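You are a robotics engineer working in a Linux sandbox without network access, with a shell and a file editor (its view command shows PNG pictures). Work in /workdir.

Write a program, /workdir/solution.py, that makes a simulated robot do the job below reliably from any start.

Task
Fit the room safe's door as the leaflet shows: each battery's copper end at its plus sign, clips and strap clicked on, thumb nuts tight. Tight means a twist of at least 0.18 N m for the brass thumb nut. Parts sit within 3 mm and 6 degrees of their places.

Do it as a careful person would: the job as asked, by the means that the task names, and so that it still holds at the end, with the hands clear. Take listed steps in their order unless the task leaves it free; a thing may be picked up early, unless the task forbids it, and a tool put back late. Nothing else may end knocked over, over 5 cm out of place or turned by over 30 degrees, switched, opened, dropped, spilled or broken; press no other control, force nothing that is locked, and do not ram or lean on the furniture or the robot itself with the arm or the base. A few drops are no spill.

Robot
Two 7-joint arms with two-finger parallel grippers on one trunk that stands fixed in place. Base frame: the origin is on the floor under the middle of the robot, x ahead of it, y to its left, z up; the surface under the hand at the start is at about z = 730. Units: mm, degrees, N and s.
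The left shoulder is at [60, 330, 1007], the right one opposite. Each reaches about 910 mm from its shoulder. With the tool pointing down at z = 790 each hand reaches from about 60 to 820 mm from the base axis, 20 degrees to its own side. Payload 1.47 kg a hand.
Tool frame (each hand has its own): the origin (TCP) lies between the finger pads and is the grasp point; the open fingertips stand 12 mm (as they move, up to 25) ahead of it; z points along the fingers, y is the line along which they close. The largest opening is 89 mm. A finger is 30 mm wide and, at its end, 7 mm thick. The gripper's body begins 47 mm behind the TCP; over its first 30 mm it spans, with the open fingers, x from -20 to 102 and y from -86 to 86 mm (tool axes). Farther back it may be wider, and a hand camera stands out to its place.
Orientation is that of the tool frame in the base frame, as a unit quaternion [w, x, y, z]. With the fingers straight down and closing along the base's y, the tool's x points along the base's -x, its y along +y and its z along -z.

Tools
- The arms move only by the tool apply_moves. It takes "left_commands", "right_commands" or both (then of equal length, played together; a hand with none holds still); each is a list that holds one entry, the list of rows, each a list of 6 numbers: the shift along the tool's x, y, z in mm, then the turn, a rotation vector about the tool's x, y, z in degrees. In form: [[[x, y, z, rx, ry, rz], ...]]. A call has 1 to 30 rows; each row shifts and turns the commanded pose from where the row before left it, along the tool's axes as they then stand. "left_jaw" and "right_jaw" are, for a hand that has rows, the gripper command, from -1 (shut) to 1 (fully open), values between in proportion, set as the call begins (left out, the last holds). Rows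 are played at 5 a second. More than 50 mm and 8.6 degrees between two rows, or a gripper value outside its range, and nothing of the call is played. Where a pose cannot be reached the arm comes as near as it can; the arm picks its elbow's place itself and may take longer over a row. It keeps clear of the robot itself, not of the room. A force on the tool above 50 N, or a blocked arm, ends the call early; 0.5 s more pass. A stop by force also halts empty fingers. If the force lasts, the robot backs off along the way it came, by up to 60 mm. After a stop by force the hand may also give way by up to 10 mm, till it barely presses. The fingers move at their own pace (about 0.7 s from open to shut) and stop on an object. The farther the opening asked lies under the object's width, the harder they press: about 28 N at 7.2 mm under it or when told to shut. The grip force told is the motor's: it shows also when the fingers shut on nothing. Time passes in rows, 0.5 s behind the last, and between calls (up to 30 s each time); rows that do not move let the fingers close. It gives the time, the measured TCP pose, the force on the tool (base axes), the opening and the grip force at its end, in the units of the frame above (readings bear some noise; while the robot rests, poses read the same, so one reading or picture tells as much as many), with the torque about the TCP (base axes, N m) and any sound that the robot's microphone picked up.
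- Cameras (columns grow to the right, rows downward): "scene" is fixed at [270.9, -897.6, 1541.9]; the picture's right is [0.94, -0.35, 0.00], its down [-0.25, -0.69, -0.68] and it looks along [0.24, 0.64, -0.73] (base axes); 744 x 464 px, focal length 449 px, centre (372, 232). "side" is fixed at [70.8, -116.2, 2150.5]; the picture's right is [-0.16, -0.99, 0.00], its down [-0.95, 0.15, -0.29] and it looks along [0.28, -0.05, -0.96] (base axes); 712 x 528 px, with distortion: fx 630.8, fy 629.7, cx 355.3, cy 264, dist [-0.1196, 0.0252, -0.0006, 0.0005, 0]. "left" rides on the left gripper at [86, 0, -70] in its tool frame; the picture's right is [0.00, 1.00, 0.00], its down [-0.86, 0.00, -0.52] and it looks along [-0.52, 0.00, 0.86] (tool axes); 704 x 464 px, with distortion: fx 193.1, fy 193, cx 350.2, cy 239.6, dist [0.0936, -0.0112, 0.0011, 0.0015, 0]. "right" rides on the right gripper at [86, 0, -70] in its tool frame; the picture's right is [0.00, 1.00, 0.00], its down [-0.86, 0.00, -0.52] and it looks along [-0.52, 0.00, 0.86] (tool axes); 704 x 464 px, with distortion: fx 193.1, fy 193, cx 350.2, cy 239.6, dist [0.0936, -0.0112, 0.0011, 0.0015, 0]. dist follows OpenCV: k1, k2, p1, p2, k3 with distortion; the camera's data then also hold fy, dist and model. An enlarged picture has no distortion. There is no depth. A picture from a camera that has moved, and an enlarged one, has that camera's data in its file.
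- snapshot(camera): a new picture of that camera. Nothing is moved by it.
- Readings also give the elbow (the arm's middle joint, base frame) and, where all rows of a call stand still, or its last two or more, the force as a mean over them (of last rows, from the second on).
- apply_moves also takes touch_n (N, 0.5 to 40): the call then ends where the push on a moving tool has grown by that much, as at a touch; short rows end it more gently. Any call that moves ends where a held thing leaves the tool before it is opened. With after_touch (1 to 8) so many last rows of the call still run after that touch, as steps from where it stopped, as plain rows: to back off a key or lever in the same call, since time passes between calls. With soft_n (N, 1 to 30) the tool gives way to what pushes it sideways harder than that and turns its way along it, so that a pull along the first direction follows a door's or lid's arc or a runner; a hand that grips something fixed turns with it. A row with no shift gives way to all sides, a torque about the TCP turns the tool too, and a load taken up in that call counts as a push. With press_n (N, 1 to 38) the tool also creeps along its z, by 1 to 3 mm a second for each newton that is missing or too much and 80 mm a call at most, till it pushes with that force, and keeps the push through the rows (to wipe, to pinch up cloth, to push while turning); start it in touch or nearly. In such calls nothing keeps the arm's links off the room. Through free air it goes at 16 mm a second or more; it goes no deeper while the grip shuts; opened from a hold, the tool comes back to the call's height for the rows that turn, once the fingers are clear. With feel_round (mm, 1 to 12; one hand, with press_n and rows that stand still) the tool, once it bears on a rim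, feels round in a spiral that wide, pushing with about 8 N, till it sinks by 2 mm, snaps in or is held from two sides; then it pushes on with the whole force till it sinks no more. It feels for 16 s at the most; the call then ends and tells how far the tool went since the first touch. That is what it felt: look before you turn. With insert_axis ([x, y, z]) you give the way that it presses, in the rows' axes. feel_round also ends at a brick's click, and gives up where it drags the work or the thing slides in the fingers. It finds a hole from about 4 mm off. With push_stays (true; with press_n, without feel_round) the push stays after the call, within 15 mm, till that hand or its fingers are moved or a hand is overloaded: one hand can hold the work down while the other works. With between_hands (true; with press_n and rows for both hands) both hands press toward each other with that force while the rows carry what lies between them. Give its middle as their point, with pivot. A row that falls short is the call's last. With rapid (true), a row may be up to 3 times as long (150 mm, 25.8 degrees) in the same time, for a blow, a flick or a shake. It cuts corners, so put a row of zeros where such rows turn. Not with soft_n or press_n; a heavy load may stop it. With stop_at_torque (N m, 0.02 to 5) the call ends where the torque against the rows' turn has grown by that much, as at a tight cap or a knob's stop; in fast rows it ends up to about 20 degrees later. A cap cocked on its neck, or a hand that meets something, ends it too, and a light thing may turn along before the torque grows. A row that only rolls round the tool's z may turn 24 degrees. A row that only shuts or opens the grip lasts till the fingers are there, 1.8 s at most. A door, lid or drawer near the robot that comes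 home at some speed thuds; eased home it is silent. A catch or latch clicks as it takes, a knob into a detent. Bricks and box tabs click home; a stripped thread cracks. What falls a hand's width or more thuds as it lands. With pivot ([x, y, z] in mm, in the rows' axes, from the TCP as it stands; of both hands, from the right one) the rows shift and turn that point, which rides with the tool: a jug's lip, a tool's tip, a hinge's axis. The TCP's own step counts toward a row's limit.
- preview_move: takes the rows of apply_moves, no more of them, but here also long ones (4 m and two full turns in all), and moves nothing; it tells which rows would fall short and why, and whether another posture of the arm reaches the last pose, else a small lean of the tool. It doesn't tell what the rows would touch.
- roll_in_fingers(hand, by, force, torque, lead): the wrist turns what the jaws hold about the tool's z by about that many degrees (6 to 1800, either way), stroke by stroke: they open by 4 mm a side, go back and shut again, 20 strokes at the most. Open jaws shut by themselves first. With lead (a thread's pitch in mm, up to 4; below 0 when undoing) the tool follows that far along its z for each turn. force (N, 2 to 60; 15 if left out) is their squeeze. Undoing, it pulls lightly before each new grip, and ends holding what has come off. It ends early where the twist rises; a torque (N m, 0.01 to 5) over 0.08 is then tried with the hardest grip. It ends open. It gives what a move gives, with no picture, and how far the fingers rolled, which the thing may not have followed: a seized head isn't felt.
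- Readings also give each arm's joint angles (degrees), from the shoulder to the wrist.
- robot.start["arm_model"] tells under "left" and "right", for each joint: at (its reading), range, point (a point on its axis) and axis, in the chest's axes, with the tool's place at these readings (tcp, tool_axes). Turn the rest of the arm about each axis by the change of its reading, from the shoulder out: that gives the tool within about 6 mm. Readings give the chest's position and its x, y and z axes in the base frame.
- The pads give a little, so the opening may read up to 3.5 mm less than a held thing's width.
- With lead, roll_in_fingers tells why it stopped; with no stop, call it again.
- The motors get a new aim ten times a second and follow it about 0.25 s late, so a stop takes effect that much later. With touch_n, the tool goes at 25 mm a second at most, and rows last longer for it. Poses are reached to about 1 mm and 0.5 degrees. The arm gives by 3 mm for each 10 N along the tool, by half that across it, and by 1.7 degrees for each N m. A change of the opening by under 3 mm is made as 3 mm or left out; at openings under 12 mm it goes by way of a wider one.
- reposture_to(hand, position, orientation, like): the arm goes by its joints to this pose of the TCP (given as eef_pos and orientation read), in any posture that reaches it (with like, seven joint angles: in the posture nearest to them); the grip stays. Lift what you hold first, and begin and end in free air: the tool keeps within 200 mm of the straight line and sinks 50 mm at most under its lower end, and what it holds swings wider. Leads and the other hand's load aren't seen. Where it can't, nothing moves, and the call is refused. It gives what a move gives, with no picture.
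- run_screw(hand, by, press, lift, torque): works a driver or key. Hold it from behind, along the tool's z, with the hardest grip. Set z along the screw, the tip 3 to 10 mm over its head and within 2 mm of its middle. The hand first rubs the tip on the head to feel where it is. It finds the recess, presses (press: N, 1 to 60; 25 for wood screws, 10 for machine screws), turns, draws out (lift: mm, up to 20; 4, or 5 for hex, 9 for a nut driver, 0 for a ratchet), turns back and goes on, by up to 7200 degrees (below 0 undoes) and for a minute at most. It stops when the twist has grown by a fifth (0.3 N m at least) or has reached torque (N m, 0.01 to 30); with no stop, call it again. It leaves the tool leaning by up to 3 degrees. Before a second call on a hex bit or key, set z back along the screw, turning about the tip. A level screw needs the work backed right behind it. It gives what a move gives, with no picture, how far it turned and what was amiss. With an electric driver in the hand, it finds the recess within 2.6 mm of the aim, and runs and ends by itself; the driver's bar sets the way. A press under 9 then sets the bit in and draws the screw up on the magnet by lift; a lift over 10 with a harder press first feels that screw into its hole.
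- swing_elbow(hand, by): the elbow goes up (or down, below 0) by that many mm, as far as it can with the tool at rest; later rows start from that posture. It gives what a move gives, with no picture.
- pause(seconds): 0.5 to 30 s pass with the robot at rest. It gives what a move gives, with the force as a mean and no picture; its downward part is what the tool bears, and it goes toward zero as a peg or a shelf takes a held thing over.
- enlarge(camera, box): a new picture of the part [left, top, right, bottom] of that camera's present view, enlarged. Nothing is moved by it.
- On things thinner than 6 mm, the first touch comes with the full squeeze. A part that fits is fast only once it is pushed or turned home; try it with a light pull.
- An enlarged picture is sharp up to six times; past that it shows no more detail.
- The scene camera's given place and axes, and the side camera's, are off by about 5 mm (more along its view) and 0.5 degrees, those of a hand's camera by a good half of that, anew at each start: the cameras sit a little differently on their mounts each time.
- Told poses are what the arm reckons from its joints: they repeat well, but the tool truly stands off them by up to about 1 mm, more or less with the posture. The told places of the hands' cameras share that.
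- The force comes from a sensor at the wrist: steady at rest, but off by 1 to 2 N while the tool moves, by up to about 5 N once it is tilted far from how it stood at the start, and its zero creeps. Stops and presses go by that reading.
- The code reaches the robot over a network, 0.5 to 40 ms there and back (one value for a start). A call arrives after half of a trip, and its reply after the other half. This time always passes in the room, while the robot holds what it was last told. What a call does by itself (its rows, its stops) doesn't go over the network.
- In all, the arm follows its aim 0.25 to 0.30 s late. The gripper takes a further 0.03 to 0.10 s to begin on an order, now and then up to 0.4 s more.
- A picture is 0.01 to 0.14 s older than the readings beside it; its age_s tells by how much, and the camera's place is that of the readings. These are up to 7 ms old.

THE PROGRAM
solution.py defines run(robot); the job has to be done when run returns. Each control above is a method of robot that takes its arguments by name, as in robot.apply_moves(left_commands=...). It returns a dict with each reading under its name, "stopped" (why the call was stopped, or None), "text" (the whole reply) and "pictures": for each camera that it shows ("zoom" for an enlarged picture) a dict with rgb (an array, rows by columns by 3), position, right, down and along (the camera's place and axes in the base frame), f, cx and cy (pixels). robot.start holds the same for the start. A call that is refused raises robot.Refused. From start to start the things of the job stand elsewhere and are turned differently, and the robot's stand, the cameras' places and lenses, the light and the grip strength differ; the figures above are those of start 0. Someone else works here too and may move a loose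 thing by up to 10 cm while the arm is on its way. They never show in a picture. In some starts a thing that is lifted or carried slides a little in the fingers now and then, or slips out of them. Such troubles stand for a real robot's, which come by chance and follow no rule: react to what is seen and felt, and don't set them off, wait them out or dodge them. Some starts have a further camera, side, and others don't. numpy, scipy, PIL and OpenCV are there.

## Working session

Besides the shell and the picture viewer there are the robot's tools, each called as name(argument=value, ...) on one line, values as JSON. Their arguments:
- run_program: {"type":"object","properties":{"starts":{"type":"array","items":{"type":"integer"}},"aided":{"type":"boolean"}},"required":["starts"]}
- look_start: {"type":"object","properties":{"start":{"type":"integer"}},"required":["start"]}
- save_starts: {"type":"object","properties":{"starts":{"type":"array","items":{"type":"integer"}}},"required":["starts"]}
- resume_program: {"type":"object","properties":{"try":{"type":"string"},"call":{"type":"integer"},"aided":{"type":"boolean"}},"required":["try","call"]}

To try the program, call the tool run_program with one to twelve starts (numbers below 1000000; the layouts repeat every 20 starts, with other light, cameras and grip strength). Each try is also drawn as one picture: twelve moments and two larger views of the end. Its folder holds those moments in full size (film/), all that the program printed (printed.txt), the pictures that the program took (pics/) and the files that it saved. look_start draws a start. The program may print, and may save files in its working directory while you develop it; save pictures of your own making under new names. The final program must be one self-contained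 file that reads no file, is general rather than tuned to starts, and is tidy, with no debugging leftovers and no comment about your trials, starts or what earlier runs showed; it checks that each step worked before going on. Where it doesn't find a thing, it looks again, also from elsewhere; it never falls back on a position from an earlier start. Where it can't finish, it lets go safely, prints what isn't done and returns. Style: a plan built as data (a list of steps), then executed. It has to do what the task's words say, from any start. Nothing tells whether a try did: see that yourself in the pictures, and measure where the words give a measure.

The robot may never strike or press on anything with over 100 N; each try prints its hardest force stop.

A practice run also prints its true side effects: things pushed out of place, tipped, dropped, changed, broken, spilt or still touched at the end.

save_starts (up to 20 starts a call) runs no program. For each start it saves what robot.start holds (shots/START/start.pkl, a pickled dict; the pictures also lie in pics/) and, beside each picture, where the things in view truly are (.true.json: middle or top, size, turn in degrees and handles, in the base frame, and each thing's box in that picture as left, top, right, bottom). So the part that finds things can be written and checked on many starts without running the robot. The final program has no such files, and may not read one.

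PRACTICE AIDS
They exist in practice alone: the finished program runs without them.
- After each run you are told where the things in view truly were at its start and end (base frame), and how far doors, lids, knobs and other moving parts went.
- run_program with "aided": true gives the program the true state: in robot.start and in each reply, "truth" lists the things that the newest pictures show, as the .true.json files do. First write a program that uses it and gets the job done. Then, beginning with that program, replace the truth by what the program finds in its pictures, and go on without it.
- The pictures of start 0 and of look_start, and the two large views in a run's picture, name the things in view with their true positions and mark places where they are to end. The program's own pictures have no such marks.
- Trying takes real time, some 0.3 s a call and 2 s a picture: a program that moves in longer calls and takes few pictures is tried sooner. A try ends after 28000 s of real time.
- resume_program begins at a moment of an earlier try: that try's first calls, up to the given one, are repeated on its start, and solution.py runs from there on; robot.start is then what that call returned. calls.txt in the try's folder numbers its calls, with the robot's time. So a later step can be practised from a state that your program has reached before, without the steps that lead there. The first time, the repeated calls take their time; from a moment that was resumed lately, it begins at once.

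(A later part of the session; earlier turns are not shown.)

```bash
cd /workdir && cat src/e_arm.py src/f_bench.py
```

```text
# ---------------------------------------------------------------- arms

class Trouble(Exception):
    """A step went otherwise than planned."""


class DoorMoved(Trouble):
    """The door has to be found anew."""


class Lost(Trouble):
    """A search of the whole table was in vain."""


def lens_pose(eye, yaw, pitch):
    """The tool pose whose camera, at eye, has its clear view pitched so far from straight down."""
    tool = hand_pose((0, 0, 0), yaw, lean_toward(yaw, pitch + 12))
    return shifted(tool, np.array(eye) - carry(tool, CAMERA_IN_TOOL[:3, 3]))


class Arm:
    """One arm with its gripper and its camera."""

    CLEAR_VIEW = (174, 50, 526, 282)

    def __init__(self, robot, name):
        self.robot, self.name = robot, name
        self.reading = robot.start
        chest = pose(robot.start["chest position"])
        chest[:3, :3] = np.array(robot.start["chest axes"]).T
        self.chain = Chain(robot.start["arm_model"][name], chest)
        self.lens = robot.start["pictures"][name]
        self.mount, self.calibrated = np.eye(4), False
        self.tables = []  # The table's colour in each wide view.
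        self.aim = self.measured()
        outward = np.sign(self.chain.shoulder[1])
        self.berth = hand_pose(self.chain.shoulder + (300, 150 * outward, 80), 25 * outward)
        self.load = None  # What it holds, posed in the tool's frame.
        self.grip = 0.0
        self.heard = ""

    @property
    def parked(self):
        return np.linalg.norm(self.aim[:3, 3] - self.berth[:3, 3]) < 10

    @property
    def holding(self):
        return self.read("width") > max(self.grip - 4.5, 0.8)

    def read(self, key):
        return self.reading[f"{self.name}_{key}"]

    def measured(self):
        w, x, y, z = self.read("orientation")
        tool = pose(self.read("eef_pos"))
        tool[:3, :3] = Rotation.from_quat([x, y, z, w]).as_matrix()
        return tool

    def reaches(self, *tools):
        return all(abs(self.chain.wrist_turn(tool)) < 160 and self.chain.solve(tool) is not None
                   for tool in tools)

    def call(self, control, **arguments):
        """Use a control that moves the arm; returns why it stopped early, or None."""
        try:
            self.reading = getattr(self.robot, control)(**arguments)
        except self.robot.Refused as refusal:
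            self.aim = self.measured()
            raise Trouble(f"{control} was refused ({refusal})") from refusal
        self.heard += "".join(line for line in self.reading["text"].splitlines() if "heard" in line)
        if self.reading["stopped"] or control != "apply_moves" or "press_n" in arguments:
            self.aim = self.measured()
        return self.reading["stopped"]

    def between(self, start, goal, step=48.0):
        """Poses along a straight way, turning the way that the wrist's range allows."""
        (yaw, lean), (last_yaw, last_lean) = yaw_and_lean(start), yaw_and_lean(goal)
        lean, last_lean = turn(-UP * yaw) @ lean, turn(-UP * last_yaw) @ last_lean
        twist = (wrap(self.chain.azimuth(goal) - self.chain.azimuth(start))
                 + self.chain.wrist_turn(goal) - self.chain.wrist_turn(start))
        twist = wrap(twist) if abs(wrap(twist)) < 15 else twist
        count = math.ceil(max(np.linalg.norm(goal[:3, 3] - start[:3, 3]) / step,
                              (abs(twist) + np.linalg.norm(last_lean - lean)) / 8.4, 1))
        return [flat(*(start[:3, 3] * (1 - t) + goal[:3, 3] * t), yaw + twist * t)
                @ hand_pose((0, 0, 0), 0, lean * (1 - t) + last_lean * t)
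                for t in np.arange(1, count + 1) / count]

    def play(self, poses, width=None, **options):
        """Go through poses, a row each; returns why the arm stopped short, or None."""
        changes = [inverse(here) @ there for here, there in zip([self.aim, *poses], poses)]
        rows = [[*change[:3, 3].tolist(), *turn_of(change).tolist()] for change in changes]
        if width is not None:
            options[f"{self.name}_jaw"] = float(np.clip(width / 44.5 - 1, -1, 1))
        self.aim = poses[-1]
        for first in range(0, len(rows), 30):
            if self.call("apply_moves", **{f"{self.name}_commands": [rows[first:first + 30]]}, **options):
                return self.reading["stopped"]
        return None

    def move(self, *goals, step=48.0, **options):
        """Go through poses in straight lines; returns why the arm stopped short, or None."""
        return self.play([tool for start, goal in zip([self.aim, *goals], goals)
                          for tool in self.between(start, goal, step)], **options)

    def go(self, *goals, **options):
        """Move through free air, make sure of having got there, and learn from what is missing."""
        for way in (goals, goals[-1:]):
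            stopped = self.move(*way, **options)
            miss = inverse(self.aim) @ self.measured()
            shift, angle = np.linalg.norm(miss[:3, 3]), np.linalg.norm(turn_of(miss))
            if shift > 2 and np.linalg.norm(self.read("contact_force")) > 8:
                raise Trouble(f"the {self.name} hand has met something")
            share = 1.0 if shift > 2 or angle > 1 else 0.4
            self.aim = self.aim @ pose(miss[:3, 3] * share, turn_of(miss) * share)
            if stopped:
                break
            if shift < 5 and angle < 3:
                return
            note("  missed", miss[:3, 3], turn_of(miss), self.reading["text"].replace("\n", " | "))  #dev
        raise Trouble(f"the {self.name} arm didn't get there ({stopped or 'out of reach'})")

    def roll(self, angle):
        """Turn about the tool's own z."""
        count = math.ceil(abs(angle) / 20) or 1
        self.play([self.aim @ flat(0, 0, 0, angle * (k + 1) / count) for k in range(count)])

    def set_width(self, width):
        self.play([self.aim], width=width)

    def feel_round(self, width, force):
        """Press the load straight down, feeling round in a spiral till it sinks."""
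        self.play([self.aim] * 3, press_n=force, feel_round=width, insert_axis=(-self.aim[2, :3]).tolist())

    def reposture(self, goal):
        """Go to a pose in free air by the joints, with the elbow up."""
        x, y, z, w = Rotation.from_matrix(goal[:3, :3]).as_quat().tolist()
        self.call("reposture_to", hand=self.name, position=goal[:3, 3].tolist(),
                  orientation=[w, x, y, z], like=self.chain.solve(goal).tolist())

    def lift_elbow(self):
        """Bring the elbow back up if it has drifted aside."""
        joints = self.chain.solve(self.aim)
        if joints is not None:
            elbow = self.chain.forward(joints)[1][3]
            if np.linalg.norm(elbow - self.read("elbow")) > 90 and elbow[2] > self.read("elbow")[2] + 10:
                before = self.read("elbow"), self.read("joint angles")  #dev
                self.call("swing_elbow", hand=self.name, by=float(elbow[2] - self.read("elbow")[2]))
                note("  elbow", before, elbow, self.read("elbow"), self.read("joint angles"))  #dev

    def look(self, box=CLEAR_VIEW):
        data = self.robot.enlarge(camera=self.name, box=[int(side) for side in box])["pictures"]["zoom"]
        if box is self.CLEAR_VIEW or not self.tables:
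            self.tables.append(table_colour(data["rgb"]))
        picture = Picture(data, self.mount, [fingers(round(self.read("width")))], np.median(self.tables, axis=0))
        keep(picture, data, self)  #dev
        return picture

    def look_at(self, points, margin):
        """An enlarged picture of some points and of so many mm round them."""
        lens, local = self.lens, carry(inverse(self.measured() @ CAMERA_IN_TOOL @ self.mount), points)
        matrix = np.array([[lens["f"], 0, lens["cx"]], [0, lens["fy"], lens["cy"]], [0, 0, 1]])
        local[:, 2] = np.maximum(local[:, 2], np.linalg.norm(local[:, :2], axis=1) / 1.7)
        pixels = cv2.projectPoints(local, np.zeros(3), np.zeros(3), matrix, np.array(lens["dist"]))[0][:, 0]
        pad, size = margin * lens["f"] / local[:, 2].mean(), np.array(lens["rgb"].shape[1::-1])
        low, high = pixels.min(0) - pad, pixels.max(0) + pad
        half = size * np.clip(((high - low) / size).max(), 1 / 5, 1) / 2
        middle = np.clip((low + high) / 2, half, size - half)
        return self.look([*(middle - half), *(middle + half)])

    def calibrate(self):
        """Learn how the camera sits on its mount, from where it sees its own fingers."""
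        offsets = []
        for width, box in ((30, (280, 250, 420, 342)), (60, (255, 245, 445, 370))):
            self.set_width(width)
            picture = self.look(box)
            picture.screens = []
            frame, score = fit(finger_outline(self.read("width")), picture.tool, [picture],
                               (7, 7, 8, 0.3, 0.3, 0.3), pivot=picture.tool @ pose((0, 0, 15)))
            if score < 0.7:
                return
            offset = inverse(frame) @ picture.tool
            offsets.append(np.r_[offset[:3, 3], turn_of(offset)])
        mean = np.mean(offsets, axis=0)
        self.mount = inverse(CAMERA_IN_TOOL) @ pose(mean[:3], mean[3:]) @ CAMERA_IN_TOOL
        self.calibrated = True


# ---------------------------------------------------------------- the table

def footprint(thing):
    return cv2.convexHull(carry(thing.frame, thing.kind.rough.hull)[:, :2].astype(np.float32))


def overlap(first, second):
    """Whether the core of either thing lies in the other's footprint."""
    def enters(thing, outline):
        rim = carry(thing.frame, thing.kind.rough.hull)[::5, :2]
        core = 0.6 * rim + 0.4 * rim.mean(0)
        return np.mean([cv2.pointPolygonTest(outline, p, False) > 0 for p in core.tolist()]) > 0.2

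    return enters(first, footprint(second)) or enters(second, footprint(first))


def differs(first, second, gap):
    """Whether two poses of a kind of thing fill different room, by more than a gap."""
    return not first.kind.rough.covers(carry(inverse(first.frame) @ second.frame, second.kind.rough.hull), gap)


def distinct(things, count):
    """So many of the best of some guesses at one thing, no two of them alike."""
    chosen = []
    for thing in sorted(things, key=lambda thing: -thing.score):
        if len(chosen) < count and all(differs(thing, other, 3) for other in chosen):
            chosen.append(thing)
    return chosen


def look_alikes(thing):
    """Poses, turned from a thing's by right angles, for which it may be mistaken."""
    kind = thing.kind
    extent = np.ptp(kind.rough.hull, axis=0)
    turned = [Thing(kind, thing.frame @ turned_about(kind.core, rotation.as_rotvec(degrees=True), np.eye(4)))
              for rotation in Rotation.create_group("O")
              if np.abs(np.abs(rotation.apply(extent)) - extent).max() < 14]
    return [guess.frame for guess in distinct(turned, 12)]


def jolted(thing, jolts):
    """Poses round a thing's, none of whose points is much more than 10 mm off."""
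    kind = thing.kind
    radii = np.linalg.norm(np.cross((kind.rough.hull - kind.middle)[:, None], np.eye(3)), axis=2).max(0)
    return [thing.frame @ shifted(turned_about(kind.middle, jolt[3:] * 600 / radii, np.eye(4)), jolt[:3] * 6)
            for jolt in jolts]


def at_rest(thing):
    """The turn that lays a thing in one of its resting poses, in a list if it is a small one."""
    ups = [thing.frame[:3, :3] @ rest[2, :3] for rest in thing.kind.rests]
    return [righting(up) for up in ups if slant(up) < 5]


def settled(kind, frame, up=UP):
    """The pose in which a thing comes to lie on the table from this one, with some direction up."""
    hull = carry(frame, kind.rough.hull)
    foot = hull[hull[:, 2] < hull[:, 2].min() + 0.5].mean(0)
    frame = turned_about(foot, righting(frame[:3, :3] @ up), frame)
    return raised(frame, TABLE - lowest(kind.rough, frame))


def plausibility(thing, others):
    """1 if a thing lies on the table or on others, less if it hangs in the air, 0 inside a part."""
    shape, frame = thing.solid
    low, parts = lowest(shape, frame) - TABLE, [solid for solid in others if solid[0] is not DOOR.shape]
    core = carry(frame, np.vstack(list(shape.paints.values())))
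    if collides(shape, frame, parts, -4) or any(other.contains(carry(inverse(there), core), -1.5) for other, there in parts):
        return 0.0
    return 1.0 if low > -3 and collides(shape, frame, others, 3) or abs(low) < 3 and at_rest(thing) else 0.5


class Bench:
    """What is known of the things on the table."""

    def __init__(self, wanted):
        self.wanted = wanted
        self.door = self.leaflet = self.rack = None
        self.loose = []
        self.fitted = {}  # By the steps that fitted them.
        self.ground = np.zeros((0, 1, 2), np.float32)

    def fixtures(self):
        return [thing for thing in (self.door, self.leaflet, self.rack) if thing]

    def solids(self, but=None):
        things = [*self.fixtures(), *self.loose, *self.fitted.values()]
        return [thing.solid for thing in things if thing is not but]

    def near(self, point, radius, but=None):
        """The solids that may matter within a radius of a point."""
        return [(shape, frame) for shape, frame in self.solids(but)
                if shape.contains(carry(inverse(frame), [point]), radius)]

    def lacking(self):
        return self.wanted - Counter(thing.kind for thing in [*self.loose, *self.fitted.values()])

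    def move_door(self, frame):
        change = frame @ inverse(self.door.frame)
        for thing in [self.door, *self.fitted.values()]:
            thing.frame = change @ thing.frame

    def find_fixtures(self, pictures):
        """Find the door and the leaflet, which faces the robot."""
        doors, leaflets = [], []
        for picture in pictures:
            overhead = Overhead(picture, 4)
            doors += overhead.recognise(DOOR, count=2)
            leaflets += overhead.recognise(LEAFLET, count=3, yaws=(-40, 40))
        door, leaflet = (max(found, key=lambda thing: thing.score, default=None) for found in (doors, leaflets))
        if door and door.score > 0.4:
            self.door = self.door or door
            self.move_door(door.frame)
        if leaflet and leaflet.score > 0.4:
            self.leaflet = leaflet

    def review(self, pictures):
        """Forget the loose parts that the pictures show to be gone from their places."""
        for thing in list(self.loose):
            others = self.near(thing.middle, 150, thing)
            scores = [Overhead(picture, 2, others).judge(thing, 5, 6).score
                      for picture in pictures if picture.shows(thing, others) > 0.9]
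            if scores and max(scores) < 0.3:
                note("  gone", thing.kind.name, thing.middle, scores)  #dev
                self.loose.remove(thing)

    def find_parts(self, pictures, fallen=False):
        """Add what the pictures show of the parts that are lacking, and of the rack."""
        lacking, found = self.lacking() + Counter({RACK: self.rack is None}), []
        screens = [thing.solid for thing in (self.door, self.leaflet) if thing]
        for picture in pictures:
            overhead = Overhead(picture, 2, screens)
            for kind in lacking:
                for rest in kind.rests if fallen else kind.rests[:1]:
                    found += [(thing, picture) for thing in overhead.recognise(kind, rest)]
        for thing, picture in sorted(found, key=lambda pair: (pair[0].kind is not RACK, -pair[0].score)):
            if thing.score < 0.3 or lacking[thing.kind] < 1:
                continue
            under = [other for other in self.fixtures() + self.loose if overlap(thing, other)]
            if under == [self.rack] and thing.kind is BATTERY:
                sight = picture.camera[:3, 3] - thing.frame[:3, 3]
                thing.frame = shifted(thing.frame, sight * (TABLE + 6 - thing.frame[2, 3]) / sight[2])
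            elif under:
                continue
            lacking[thing.kind] -= 1
            if thing.kind is RACK:
                self.rack = thing
            else:
                self.loose.append(thing)
            self.ground = cv2.convexHull(np.vstack([self.ground, footprint(thing)]))

    def identify(self, kind, pictures, point, radius, rounds):
        """The likeliest poses, at different places, of a part that may lie any way up near a point."""
        others = self.near(point, radius + 150)
        for picture, (shape, frame) in product(pictures, others):
            if shape is kind.rough:
                picture.ignore(shape, frame)
        overheads = [Overhead(picture, 1.5, others, point, radius + 15) for picture in pictures]

        def weigh(frame, leeway=(6, 6, 6, 16, 16, 12)):
            thing = Thing(kind, frame)
            for share in (1, 0.3):
                thing.refit(pictures, np.array(leeway) * share, others)
            if not thing.perched and at_rest(thing):
                thing.frame = turned_about(thing.middle, at_rest(thing)[0], thing.frame)
            scores = [overhead.judge(thing, 1.5, 1).score for overhead in overheads]
            # Of two guesses that fit alike, the one that accounts for more edges is better.
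            shown, usual = (sum(picture.contour(kind.shape, *how)[2].sum() for picture in pictures)
                            for how in ((thing.frame, others), (settled(kind, thing.frame),)))
            thing.score = np.mean(np.sqrt(scores)) ** 2 * (shown / max(usual, 1)) ** 0.6 * plausibility(thing, others)
            return thing

        levels = (0, 5.5, 14, 22, 30) if self.near(point, radius + kind.size) else (0,)
        seeds = [thing for overhead, rest, level in product(overheads, kind.rests, levels)
                 for thing in overhead.search(kind, raised(rest, level), 2)]
        found = [weigh(seed.frame, leeway) for seed in distinct(seeds, 12)
                 for leeway in ((5, 5, 1 + 4 * seed.perched, 0.5, 0.5, 12), (6, 6, 6, 16, 16, 12))]
        for n in range(rounds):
            found += [weigh(frame) for thing in distinct(found, 2 - n) for frame in look_alikes(thing)]
            found += [weigh(frame) for thing in distinct(found, 3)
                      for frame in jolted(thing, SCATTER[1 + 7 * n:8 + 7 * n])]
            found += [weigh(thing.frame, (2, 2, 2, 10, 10, 10)) for thing in distinct(found, 3)]
        best = distinct(found, 1)
        best += distinct([thing for thing in found if np.linalg.norm(thing.middle - best[0].middle) > 20], 1)
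        note("  identify", kind.name, [(round(float(t.score), 2), t.middle.round(), round(t.tilt)) for t in distinct(found, 3)])  #dev
        return [thing for thing in best if thing.score > 0.27]

    def free_spots(self, radius, but=None):
        """Places on the table, among the things seen there, with that much room round them."""
        outlines = [footprint(thing) for thing in self.fixtures() + self.loose if thing is not but]
        low, high = self.ground.min(0)[0], self.ground.max(0)[0]
        return [(x, y) for x in np.arange(low[0], high[0], 20.0) for y in np.arange(low[1], high[1], 20.0)
                if cv2.pointPolygonTest(self.ground, (x, y), True) > 0.6 * radius
                and all(cv2.pointPolygonTest(outline, (x, y), True) < -radius for outline in outlines)]
```

```bash
cd /workdir && cat x_dev.py x_tumble.py rep.py build.py ed.py
```

```text
import pickle, traceback, time
LOG=[]; NPIC=[0]
np.set_printoptions(precision=2,suppress=True,linewidth=200,legacy='1.25')
def note(*w): print(*w)
def record(tag,pictures,kind,frame,radius=0):
    B=FITTER[0].bench
    LOG.append(dict(tag=tag,n=pictures[0].n,ns=[p.n for p in pictures],kind=kind.name,frame=frame.copy(),radius=radius,things=[(t.kind.name,t.frame.copy()) for t in B.fixtures()+B.loose],fitted=[(s.name,t.frame.copy()) for s,t in B.fitted.items()]))
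    pickle.dump(LOG,open('log.pkl','wb'))
def keep(p,data,self):
    NPIC[0]+=1; p.n=NPIC[0]; p.w=self.read('width')
    d={k:v for k,v in data.items() if k!='rgb'}; d.update(mount=self.mount,width=p.w,hand=self.name,aim=self.aim,table=p.table,jpg=cv2.imencode('.png',data['rgb'])[1]); pickle.dump(d,open(f'p{p.n}.pkl','wb'))
    print('  [p%d]'%p.n,end='')
FITTER=[]
_init=Fitter.__init__
def init(self,*a): _init(self,*a); FITTER[:]=[self]
Fitter.__init__=init
_run=run
def run(robot):
    try: _run(robot)
    except Exception: print(traceback.format_exc())
    import resource; print('MEM',resource.getrusage(resource.RUSAGE_SELF).ru_maxrss//1024,'MB cpu',round(time.process_time()))
    print('\n'*1500)
JOBS=[
 [('first locking bar',90),('first clip',90),('key barrel',90),('battery strap',150)],
 [('first locking bar',0),('first clip',150),('motor',90),('gear bridge',150),('first thumb nut',130)],
 [('first locking bar',90),('second locking bar',0),('yoke',100),('small gear',130),('battery strap',90)],
 [('first locking bar',0),('first clip',90),('key barrel',150),('circuit board',125),('gear bridge',100)],
]
def tumble(f,part,tilt):
    P=f.planner; kind=part.kind; lean=slant(-holds(kind)[1][:,:3,2])
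    def check(move):
        h=move.hold; axis=unit(righting(-h.tool[:3,2])) if h.lean>1 else h.tool[:3,1]
        if abs(axis@h.tool[:3,1])<0.9: return math.inf
        if kind in (BAR,MOTOR) and abs(axis[0])<0.9 or kind in (YOKE,BRIDGE) and tilt<120 and abs(axis[1])<0.9: axis=np.array([1.,0,0]) if kind in (BAR,MOTOR) else np.array([0,1.,0])
        if kind is STRAP and tilt<120: axis=np.array([0,1.,0])
        best=None
        for t in range(tilt,tilt-50,-10):
            frame=kind.resting(pose(rotation=axis*t)); T=frame@h.tool
            drop=max(0,1.5-lowest(fingers(h.width,10),T),9-lowest(HAND_BODY,T)); up=kind.topples(*frame[2,:3].round(2))
            if slant(-T[:3,2])<79 and drop<75 and slant(up)>tilt-25:
                c=drop+slant(-T[:3,2])
                if not best or c<best[0]: best=c,Release(raised(frame,drop),up,0)
        if not best: return math.inf
        move.fake=Hold(kind,h.tool,h.width,0,False); move.fake.release=best[1]; return best[0]
    def place(move):
        for move.goal,_ in P.places(move.arm,part,move.fake): return 0
        return math.inf
    m=P.cheapest(part,part.frame,lambda a:0*lean,[check,place])
    if not m: return print('NO TUMBLE')
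    print('TUMBLE',kind.name,m.arm.name,m.hold.width,round(m.hold.lean),'tilt',slant(m.goal[:3,2]).round(),'drop',round(lowest(kind.rough,m.goal)-TABLE))
    f.ferry(m)
_find=Lookout.find
def find(self,kind,point):
    part=_find(self,kind,point); print('FOUND',kind.name,round(part.score,2),part.middle,'tilt',round(part.tilt)); return part
Lookout.find=find
_co=Fitter.carry_out; TODO={}
def co(self,step):
    if not self.door_known: self.find_door()
    t=TODO.pop(step.name,0)
    if t:
        parts=[p for p in self.bench.loose if p.kind is step.kind]
        if parts: tumble(self,min(parts,key=lambda p:abs(p.middle[1]+250)),t); self.planner.tried.clear()
    return _co(self,step)
Fitter.carry_out=co
_work=Fitter.work
def work(self):
    k=JOBSEL.get(round(self.arms[0].read('eef_pos')[0]+self.arms[1].read('eef_pos')[1]),int(self.arms[0].lens['f']*100))%len(JOBS)
    print('JOB',k); TODO.update(JOBS[k]); self.plan=[s for s in PLAN if s.name in TODO]; given=[]
    while True:
        left=_work(self)
        if not left: return given
        print('GIVE UP',left[0].name); given.append(left[0]); self.withdraw(); self.plan.remove(left[0]); self.last_seen=None; self.planner.tried.clear()
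Fitter.work=work
JOBSEL={}
import sys,re,glob
for d in sorted(glob.glob(f'runs/{sys.argv[1]}_start*'),key=lambda s:int(s.split('start')[1])):
    if len(sys.argv)>2 and d.split('start')[1] not in sys.argv[2:]: continue
    print('==',d); step=''
    for l in open(d+'/printed.txt'):
        l=re.sub(r'\s*\[p\d+\]','',l.rstrip()).strip()
        if not l: continue
        w=l.split()[0]; v=[float(x) for x in re.findall(r'-?\d+\.?\d*(?:e-?\d+)?',l)]
        bad=False
        if w=='STEP': step=l[5:]
        elif w=='down': bad=abs(v[2])>1.5 or max(map(abs,v[:2]))>1.3
        elif w=='seated': bad=v[0]<0.52 or max(map(abs,v[1:4]))>1.3 or max(map(abs,v[4:6]))>2.5
        elif w=='door': bad=v[0]<0.5 or max(map(abs,v[1:3]))>2.2
        elif w=='see': bad=v[0]<0.55 or max(map(abs,v[1:3]))>5.5
        elif w=='held': bad=v[0]<0.5 or max(map(abs,v[1:4]))>2.2
        elif w=='load': bad=max(v[:3])<0.5 or v[3]>0
        elif w=='grip': bad=abs(v[2]-v[0])>2
        elif w=='pull': bad='snap' not in l or 'None' in l
        elif w=='direct': bad=v[1]>25 or v[2]<9
        elif w in('push','roll','line','plus','elbow','survey'): pass
        else: bad=True
        if bad: print('  ',step[:24].ljust(24),l[:230])
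import glob,sys
final='--final' in sys.argv
s=open('/workdir/src/head.py').read()+''.join(open(f).read() for f in sorted(glob.glob('/workdir/src/[a-z]_*.py')))
if final: s=''.join(l for l in s.splitlines(True) if not l.rstrip().endswith('#dev'))
for f in sys.argv[1:]:
    if f!='--final': s+='\n\n'+open(f).read()
open('/workdir/solution.py','w').write(s)
def sub(p,*pairs):
    p='/workdir/src/'+p; s=open(p).read()
    for a,b in zip(pairs[::2],pairs[1::2]):
        assert s.count(a)==1,(p,a,s.count(a))
        s=s.replace(a,b)
    open(p,'w').write(s)
def between(p,start,end,new):
    p='/workdir/src/'+p; s=open(p).read(); i=s.index(start); j=s.index(end,i) if end else len(s)
    open(p,'w').write(s[:i]+new+s[j:])
```

```bash
cd /workdir && cat src/c_models.py
```

```text
# ---------------------------------------------------------------- the things
# Each stands on z = 0 of its own frame. The door's x runs toward the bolts and its y toward the
# key barrel, as in the leaflet's view from above.

ALONG_X = pose(rotation=(0, 90, 0))
ALONG_Y = pose(rotation=(90, 0, 0))

# Lines on which the fingers may close.
BY_X, BY_Y, BY_Z = np.eye(3)[:, None]
ROUND_Z = np.array([bearing(angle) for angle in range(0, 180, 30)])
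ROUND_X = np.array([np.roll(bearing(angle), 1) for angle in range(0, 180, 15)])


@dataclass(eq=False)
class Grip:
    """Where the fingers can hold a part, in its frame."""
    width: float
    lines: np.ndarray
    at: tuple
    past: tuple  # How far the fingertips may go beyond that point, the best first.


@dataclass(eq=False)
class Kind:
    """A sort of thing."""
    name: str
    shape: Shape
    period: float = 360  # It looks the same again after such a turn about z; 0 if it is round.
    grips: tuple = ()
    falls: tuple = ()  # The turns by which it may lie otherwise than upright.
    rough: Shape = None  # How it looks from afar.
    roll: float = 360  # It looks the same again after such a turn about x.

    def __post_init__(self):
        self.rough = self.rough or self.shape
        self.middle = (self.rough.hull.min(0) + self.rough.hull.max(0)) / 2
        self.core = self.rough.hull.mean(0)
        self.size = float(np.linalg.norm(self.rough.hull - self.middle, axis=1).max())
        self.rests = [self.resting(pose(rotation=fall)) for fall in ((0, 0, 0), *self.falls)]

    def resting(self, turned):
        """The pose, turned so, in which it stands on z = 0 with its middle over the origin."""
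        x, y, _ = carry(turned, self.middle)
        return shifted(turned, (-x, -y, -carry(turned, self.rough.hull)[:, 2].min()))

    @cache
    def topples(self, *up):
        """The direction in its frame that comes to be on top when it is let go with this one up."""
        up, levers = unit(np.array(up)), self.core - self.rough.hull
        for step in [0.05] * 40 + [0.01] * 10:
            tries = unit(up + step * (np.array(list(product((0, 1, -1), repeat=3)))))
            up = tries[(tries @ levers.T).max(1).argmin()]
        return up


def door_shape():
    shape = Shape(3).box((0, 0), (300, 190), 0, 5, weight=0)
    shape.line((150, -91, 5), (150, 91, 5))
    shape.box((-148.4, 0), (3, 190), 0, 14.8, bevel=0.3, weight=0.5)
    shape.outline(rectangle((-107.9, -72), (62.3, 20.3)), 5.2)
    for side in (1, -1):
        shape.box((0, side * 93.5), (299.6, 3), 0, 14.8, bevel=0.3, weight=0.5)
        shape.rod((0, 0), 5.9, -17, 17, frame=pose((-155, side * 58, 7)) @ ALONG_Y, weight=0.5)
        # A locking bar's guide: bed, stop, rails and the cheeks that take the clip.
        shape.box((102, side * 48), (96, 27), 5, 8.8, bevel=0.3, foot=False)
        shape.box((56.2, side * 48), (4.2, 18), 8.8, 16.7, bevel=0.3, foot=False)
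        for edge in (1, -1):
            shape.box((71.7, side * 48 + edge * 11.2), (25, 2.95), 8.8, 13.9, bevel=0.3, foot=False)
            shape.box((123, side * 48 + edge * 11.45), (15.35, 3.85), 8.8, 27.6, bevel=0.3, foot=False)
        # A post of the bridge, with its stud.
        shape.prism([(20, side * 72) + bearing(a)[:2] * 7.1 for a in range(30, 360, 60)], 5, 27)
        shape.rod((20, side * 72), 2.96, 27, 40.5, bevel=0.7, foot=False)
        # Two of the circuit board's four feet.
        shape.rod((-34 + side * 22, -50 + side * 15), 4.4, 5, 11)
        shape.rod((-34 + side * 22, -50 + side * 15), 1.9, 11, 18, bevel=0.7, foot=False)
        shape.rod((-34 + side * 22, -50 - side * 15), 2.9, 5, 11)
        # The battery holder's walls and the tab that takes the strap.
        shape.box((-110 + side * 27.5, 0), (3, 88), 5, 16.7, bevel=0.3, weight=0.5)
        shape.box((-110, side * 42.4), (52, 3.3), 5, 13.8, bevel=0.3, weight=0.5)
        shape.box((-110, side * 42.5), (18, 2.9), 13.8, 22.3, bevel=0.3, weight=0.5, foot=False)
    for y in (-22, 0, 22):
        shape.box((-110, y), (52, 5.7), 7.4, 13.8, bevel=0.3, weight=0.5, foot=False)
    for y in (-33, -11, 11, 33):
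        for size in ((44.5, 8.6), (43.3, 7.4)):
            shape.outline(rectangle((-110, y), size), 7.4, 0.3)
    for y in (4, -33):
        shape.rod((20, y), 7, 5, 7, foot=False).rod((20, y), 2.95, 7, 24.6, bevel=0.7, foot=False)
    shape.rod((-52, 72), 13.95, 5, 13.7, bevel=0.3).circle((-52, 72), 10.35, 13.7)
    shape.box((-30, 34), (44, 31), 5, 9.8, bevel=0.3).outline(rectangle((-30, 34), (37.4, 25.4)), 9.8)
    return shape.paint("slate", (70, 100, 130), (-15, 0, 15), 5).paint("brass", (100, 142), (-48, 48), 9)


def leaflet_shape():
    shape = Shape(10).prism([(-2, 0), (215, 0), (150, 266)], -210, 210, frame=ALONG_Y, weight=0)
    face = pose((-4, 0, 4), (0, -60, 0))
    shape.outline(rectangle((150, 0), (300, 420)), 0, frame=face)
    shape.outline(rectangle((45, -120), (68, 108)), 0, frame=face)
    shape.outline([(87, 84), (33, 101), (11, -3), (66, -20)], 0, frame=face)
    shape.outline(rectangle((139, 0), (262, 400)), 0, 0.5, face)
    shape.outline(rectangle((139, 0), (88, 400)), 0, 0.5, face)
    return shape


def rack_shape():
    shape = Shape(3).box((0, 0), (129, 62), 0, 6)
    for slot in (-48.75, -16.25, 16.25, 48.75):
        for side in (1, -1):
            shape.box((slot + side * 9, 0), (2.5, 50), 6, 9.5, weight=0.3, foot=False)
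    return shape.paint("wood", (-32.5, 0, 32.5), (-20, 0, 20), 6)


def bar_shape():
    shape = Shape(1.5).box((-41.6, 0), (24.8, 18), 0, 18, bevel=1)
    shape.rod((-42, 0), 2.92, 18, 30.3, bevel=0.7, foot=False)
    shape.rod((0, 0), 8.95, -29.2, 53.6, bevel=1.5, frame=pose((0, 0, 9)) @ ALONG_X, foot=False)
    return shape.paint("steel", range(-20, 50, 15), (-3.5, 3.5), 5.5, 12.5)


def staple_shape(width, length, height, back, paint):
    """A clip or the strap: a back with a leg at each end."""
    shape = Shape(1.2).box((0, 0), (width, length), height - back, height, bevel=1)
    for side in (1, -1):
        shape.box((0, side * (length / 2 - 1.6)), (width, 3.2), 0, height - 2.5, bevel=1)
    return shape.paint(paint, (-4, 0, 4), np.linspace(-0.35, 0.35, 4) * length, height - back / 2)


def link_shape(size, thickness, rib, hole, paint):
    """The yoke or the bridge: a strip with a rib on it and a hole near each end."""
    shape = Shape(1.5).box((0, 0), size, 0, thickness, bevel=0.3)
    shape.box((0, 0), rib, thickness, 17, bevel=0.8, foot=False)
    shape.circle((0, hole), 4.1, thickness).circle((0, -hole), 4.1, thickness)
    return shape.paint(paint, (-3, 3), (-12, -4, 4, 12), 13).paint(paint, (0,), (-35, 35), 2)


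def gear_kind(name, teeth, root, tip, paint):
    """A gear. From afar its teeth blur into a round edge."""
    toothed = Shape(1).rod((0, 0), root, 0, 10, weight=0)
    for tooth in range(teeth):
        toothed.prism([(root - 0.3, -1.45), (tip, -0.72), (tip, 0.72), (root - 0.3, 1.45)], 0, 10,
                      frame=flat(0, 0, 0, tooth * 360 / teeth))
    blurred = Shape(1).rod((0, 0), (root + tip) / 2, 0, 10)
    spots = (-root / 2 - 1, root / 2 + 1)
    for shape in (toothed, blurred):
        shape.rod((0, 0), 6.65, 10, 17, bevel=0.3, foot=False).circle((0, 0), 3.27, 17)
        shape.paint(paint, spots, spots, 2.5, 7.5)
    grips = Grip(13.3, ROUND_Z, (0, 0, 14), (2.8,)), Grip(root + tip, ROUND_Z, (0, 0, 5), (2, 0))
    return Kind(name, toothed, 360 / teeth, grips, (OVER, ON_SIDE), blurred)


def barrel_shape():
    shape = Shape(1).rod((0, 0), 9.95, 0, 24, bevel=1.7).rod((0, 0), 11, 21.2, 25.8, bevel=1.3)
    shape.circle((0, 0), 5.95, 26).circle((0, 0), 3.65, 26)
    return shape.paint("brass", (-5.5, 5.5), (-5.5, 5.5), 4, 22)


def nut_shape():
    shape = Shape(1).rod((0, 0), 6, 0, 3.4, weight=0).rod((0, 0), 12.6, 3.4, 13.6, bevel=0.3)
    return shape.circle((0, 0), 3.2, 13.6).paint("brass", (-6, 6), (-6, 6), 6.5, 10.5)


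def motor_shape():
    shaft = pose((0, 0, 10)) @ ALONG_X
    shape = Shape(1.2).box((-20.5, 0), (32.7, 23.6), 0.2, 19.8, bevel=3.7)
    shape.box((-38, 0), (2.45, 21.2), 1, 19, bevel=1.4)
    shape.line((-35, -7, 19.8), (-35, 7, 19.8)).line((-35, -7, 0.2), (-35, 7, 0.2), -UP)
    shape.rod((0, 0), 0.95, -4.1, 14.5, frame=shaft, foot=False)
    shape.rod((0, 0), 3.95, 14.5, 38.5, frame=shaft, weight=0.5)
    return shape.paint("steel", (-28, -20, -12), (-7, 7), 5, 15).paint("copper", (20, 26, 32), (0,), 10)


def board_shape():
    shape = Shape(1.2).box((0, 0), (58, 44), 0, 1.5).box((0, 0), (19.8, 16), 1.5, 18, bevel=0.6)
    shape.rod((-19, 12), 5.9, 1.5, 8.9, bevel=0.5).box((19.4, -10.4), (11, 11), 1.5, 3.2)
    shape.circle((22, 15), 2.75, 1.5).circle((-22, -15), 2.75, 1.5)
    shape.paint("blue", (-5, 5), (-3, 3), 18).paint("green", (-25, 25), (0,), 1.5)
    return shape.paint("black", (-20, -18), (12,), 9)


def battery_shape():
    axis = pose((0, 0, 7)) @ ALONG_X
    shape = Shape(1).rod((0, 0), 7, -25, 23.3, bevel=0.4, frame=axis).band(7, 8.5, axis)
    shape.rod((0, 0), 2.8, 23.3, 24.8, bevel=0.3, frame=axis, weight=0.5, foot=False)
    shape.paint("teal", (-19, -13, -7, -1), (-2.5, 2.5), 11)
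    return shape.paint("copper", (13, 16, 19), (-2.5, 2.5), 11)


OVER, ON_SIDE, ON_LEFT, ON_RIGHT = (180, 0, 0), (0, 90, 0), (-90, 0, 0), (90, 0, 0)

DOOR = Kind("door", door_shape())
LEAFLET = Kind("leaflet", leaflet_shape())
RACK = Kind("battery rack", rack_shape(), 180)
BAR = Kind("locking bar", bar_shape(), 360, (
    Grip(18, BY_Y, (-22, 0, 9), (3,)), Grip(18, BY_Y, (-42, 0, 9), (2,)),
    Grip(18, ROUND_X, (-3, 0, 9), (3.5,)), Grip(18, BY_Y, (22, 0, 9), (5,))), (ON_LEFT, ON_RIGHT))
CLIP = Kind("clip", staple_shape(15.3, 33.6, 15.4, 5.25, "red"), 180, (
    Grip(33.6, BY_Y, (0, 0, 8), (4, 1, -2)), Grip(15.3, BY_X, (0, 0, 12.8), (2.3, 7))),
    (ON_SIDE, OVER, ON_LEFT))
YOKE = Kind("yoke", link_shape((21.4, 119.5), 3.9, (14, 39.7), 48, "brass"), 180, (
    Grip(14, BY_X, (0, 0, 11), (5, 1)), Grip(39.7, BY_Y, (0, 0, 11), (5, 1)),
    *(Grip(14, BY_X, (0, y, 11), (5, 1)) for y in (-12, 12)),
    Grip(21.4, BY_X, (0, 0, 2), (4,)), Grip(17, BY_Z, (0, 0, 8.5), (2, -2)),
    Grip(39.7, BY_Y, (0, 0, 14.5), (2, -1))), ((0, 106, 0), OVER))
BARREL = Kind("key barrel", barrel_shape(), 0, (
    Grip(21.7, ROUND_Z, (0, 0, 22), (9, 4)), Grip(20, ROUND_Z, (0, 0, 10), (2, -2))),
    ((0, 87, 0), OVER))
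MOTOR = Kind("motor", motor_shape(), 360, (
    *(Grip(24, BY_Y, (x, 0, 10), (3, 0)) for x in (-19, -29, -10)),
    Grip(20, BY_Z, (-20, 0, 10), (2,))), (ON_LEFT, ON_RIGHT), roll=180)
SMALL_GEAR = gear_kind("small gear", 15, 11.6, 14.0, "blue")
LARGE_GEAR = gear_kind("large gear", 28, 22.55, 24.9, "ivory")
BOARD = Kind("circuit board", board_shape(), 360, (
    Grip(16, BY_Y, (0, 0, 14), (3.5,)), Grip(19.8, BY_X, (0, 0, 14), (3.5,)),
    *(Grip(44, BY_Y, (x, 0, 1), (5,)) for x in (0, -18, 18))), (OVER,))
BATTERY = Kind("battery", battery_shape(), 360, (
    Grip(50, BY_X, (0, 0, 7), (1, -2)), *(Grip(14, BY_Y, (x, 0, 7), (4.5, 2)) for x in (0, -16, 16))),
    roll=0.1)
STRAP = Kind("strap", staple_shape(18, 95.1, 13.8, 4, "white"), 180, (
    *(Grip(18, BY_X, (0, y, 12), (3, 6)) for y in (0, -20, 20, -36, 36)),
    *(Grip(18, BY_X, (0, y, 7), (3, 0)) for y in (-45, 45)),
    Grip(4, BY_Z, (0, 0, 11.8), (0,))), (ON_SIDE, OVER))
BRIDGE = Kind("gear bridge", link_shape((23.2, 167.1), 3.75, (12, 55.3), 72, "steel"), 180, (
    Grip(12, BY_X, (0, 0, 11), (4.5, 1)), Grip(55.3, BY_Y, (0, 0, 11), (4.5, 1)),
    *(Grip(12, BY_X, (0, y, 11), (4.5, 1)) for y in (-18, 18)),
    Grip(23.2, BY_X, (0, 0, 2), (4,)), Grip(17, BY_Z, (0, 0, 8.5), (2, -2)),
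    Grip(55.3, BY_Y, (0, 0, 14.5), (2, -1))), ((0, 113, 0), OVER))
NUT = Kind("thumb nut", nut_shape(), 0, (
    Grip(25.2, ROUND_Z, (0, 0, 8.5), (5, 2.5, -1)), Grip(13.6, BY_Z, (0, 0, 6.8), (4,))), (OVER, ON_SIDE))


# ---------------------------------------------------------------- the hand

CAMERA_IN_TOOL = pose((86.2, 0, -69.45), (0, -31.12, 0)) @ flat(0, 0, 0, 90)
HAND_BODY = (Shape(12).box((0, 0), (58, 108), -100, -45, weight=0)
             .box((0, 0), (76, 108), -170, -100, weight=0).rod((0, 0), 52, -300, -170, weight=0)
             .box((-46, 0), (28, 38), -124, -78, weight=0).box((55, 0), (44, 16), -135, -85, weight=0)
             .box((91, 0), (42, 38), -102, -60, weight=0))


def fingertip(width):
    """How far the fingertips stand ahead of the TCP at an opening."""
    return math.sqrt(55.25 ** 2 - (width / 2 - 8.9) ** 2) - 29.95


@cache
def fingers(width, play=0.0):
    """The room that the fingers take at an opening and at up to play mm more."""
    shape, tip = Shape(4), fingertip(width)
    for side, (breadth, thickness, back, front) in product((1, -1), (
            (30, 7.2, 42, 0), (16, 14.1, 42, 10.5), (32, 22, 52, 38), (32, 38, 66, 50), (16, 53, 95, 62))):
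        depth = thickness + play / 2
        shape.box((0, side * (width + depth) / 2), (breadth, depth), tip - back, tip - front, weight=0)
    return shape


def finger_outline(width):
    """The lines along which the hand's camera sees the fingers against the background."""
    shape, tip = Shape(0.8), fingertip(width)
    lines = [((15, 2.8, -1.46), (15, 5.8, -1.46)), ((15, 7.08, -3), (15, 7.08, -10)),
             ((6.95, 10.7, -10.58), (6.95, 13.3, -10.58)), ((6.95, 14.05, -12), (6.95, 14.05, -30)),
             ((-9, 0.08, -0.43), (9, 0.08, -0.43)), ((-15.44, 0.08, -6), (-15.44, 0.08, -26))]
    for ends in lines:
        for side in (1, -1):
            shape.line(*((x, side * (width / 2 + y), tip + z) for x, y, z in ends), -UP)
    return shape
```

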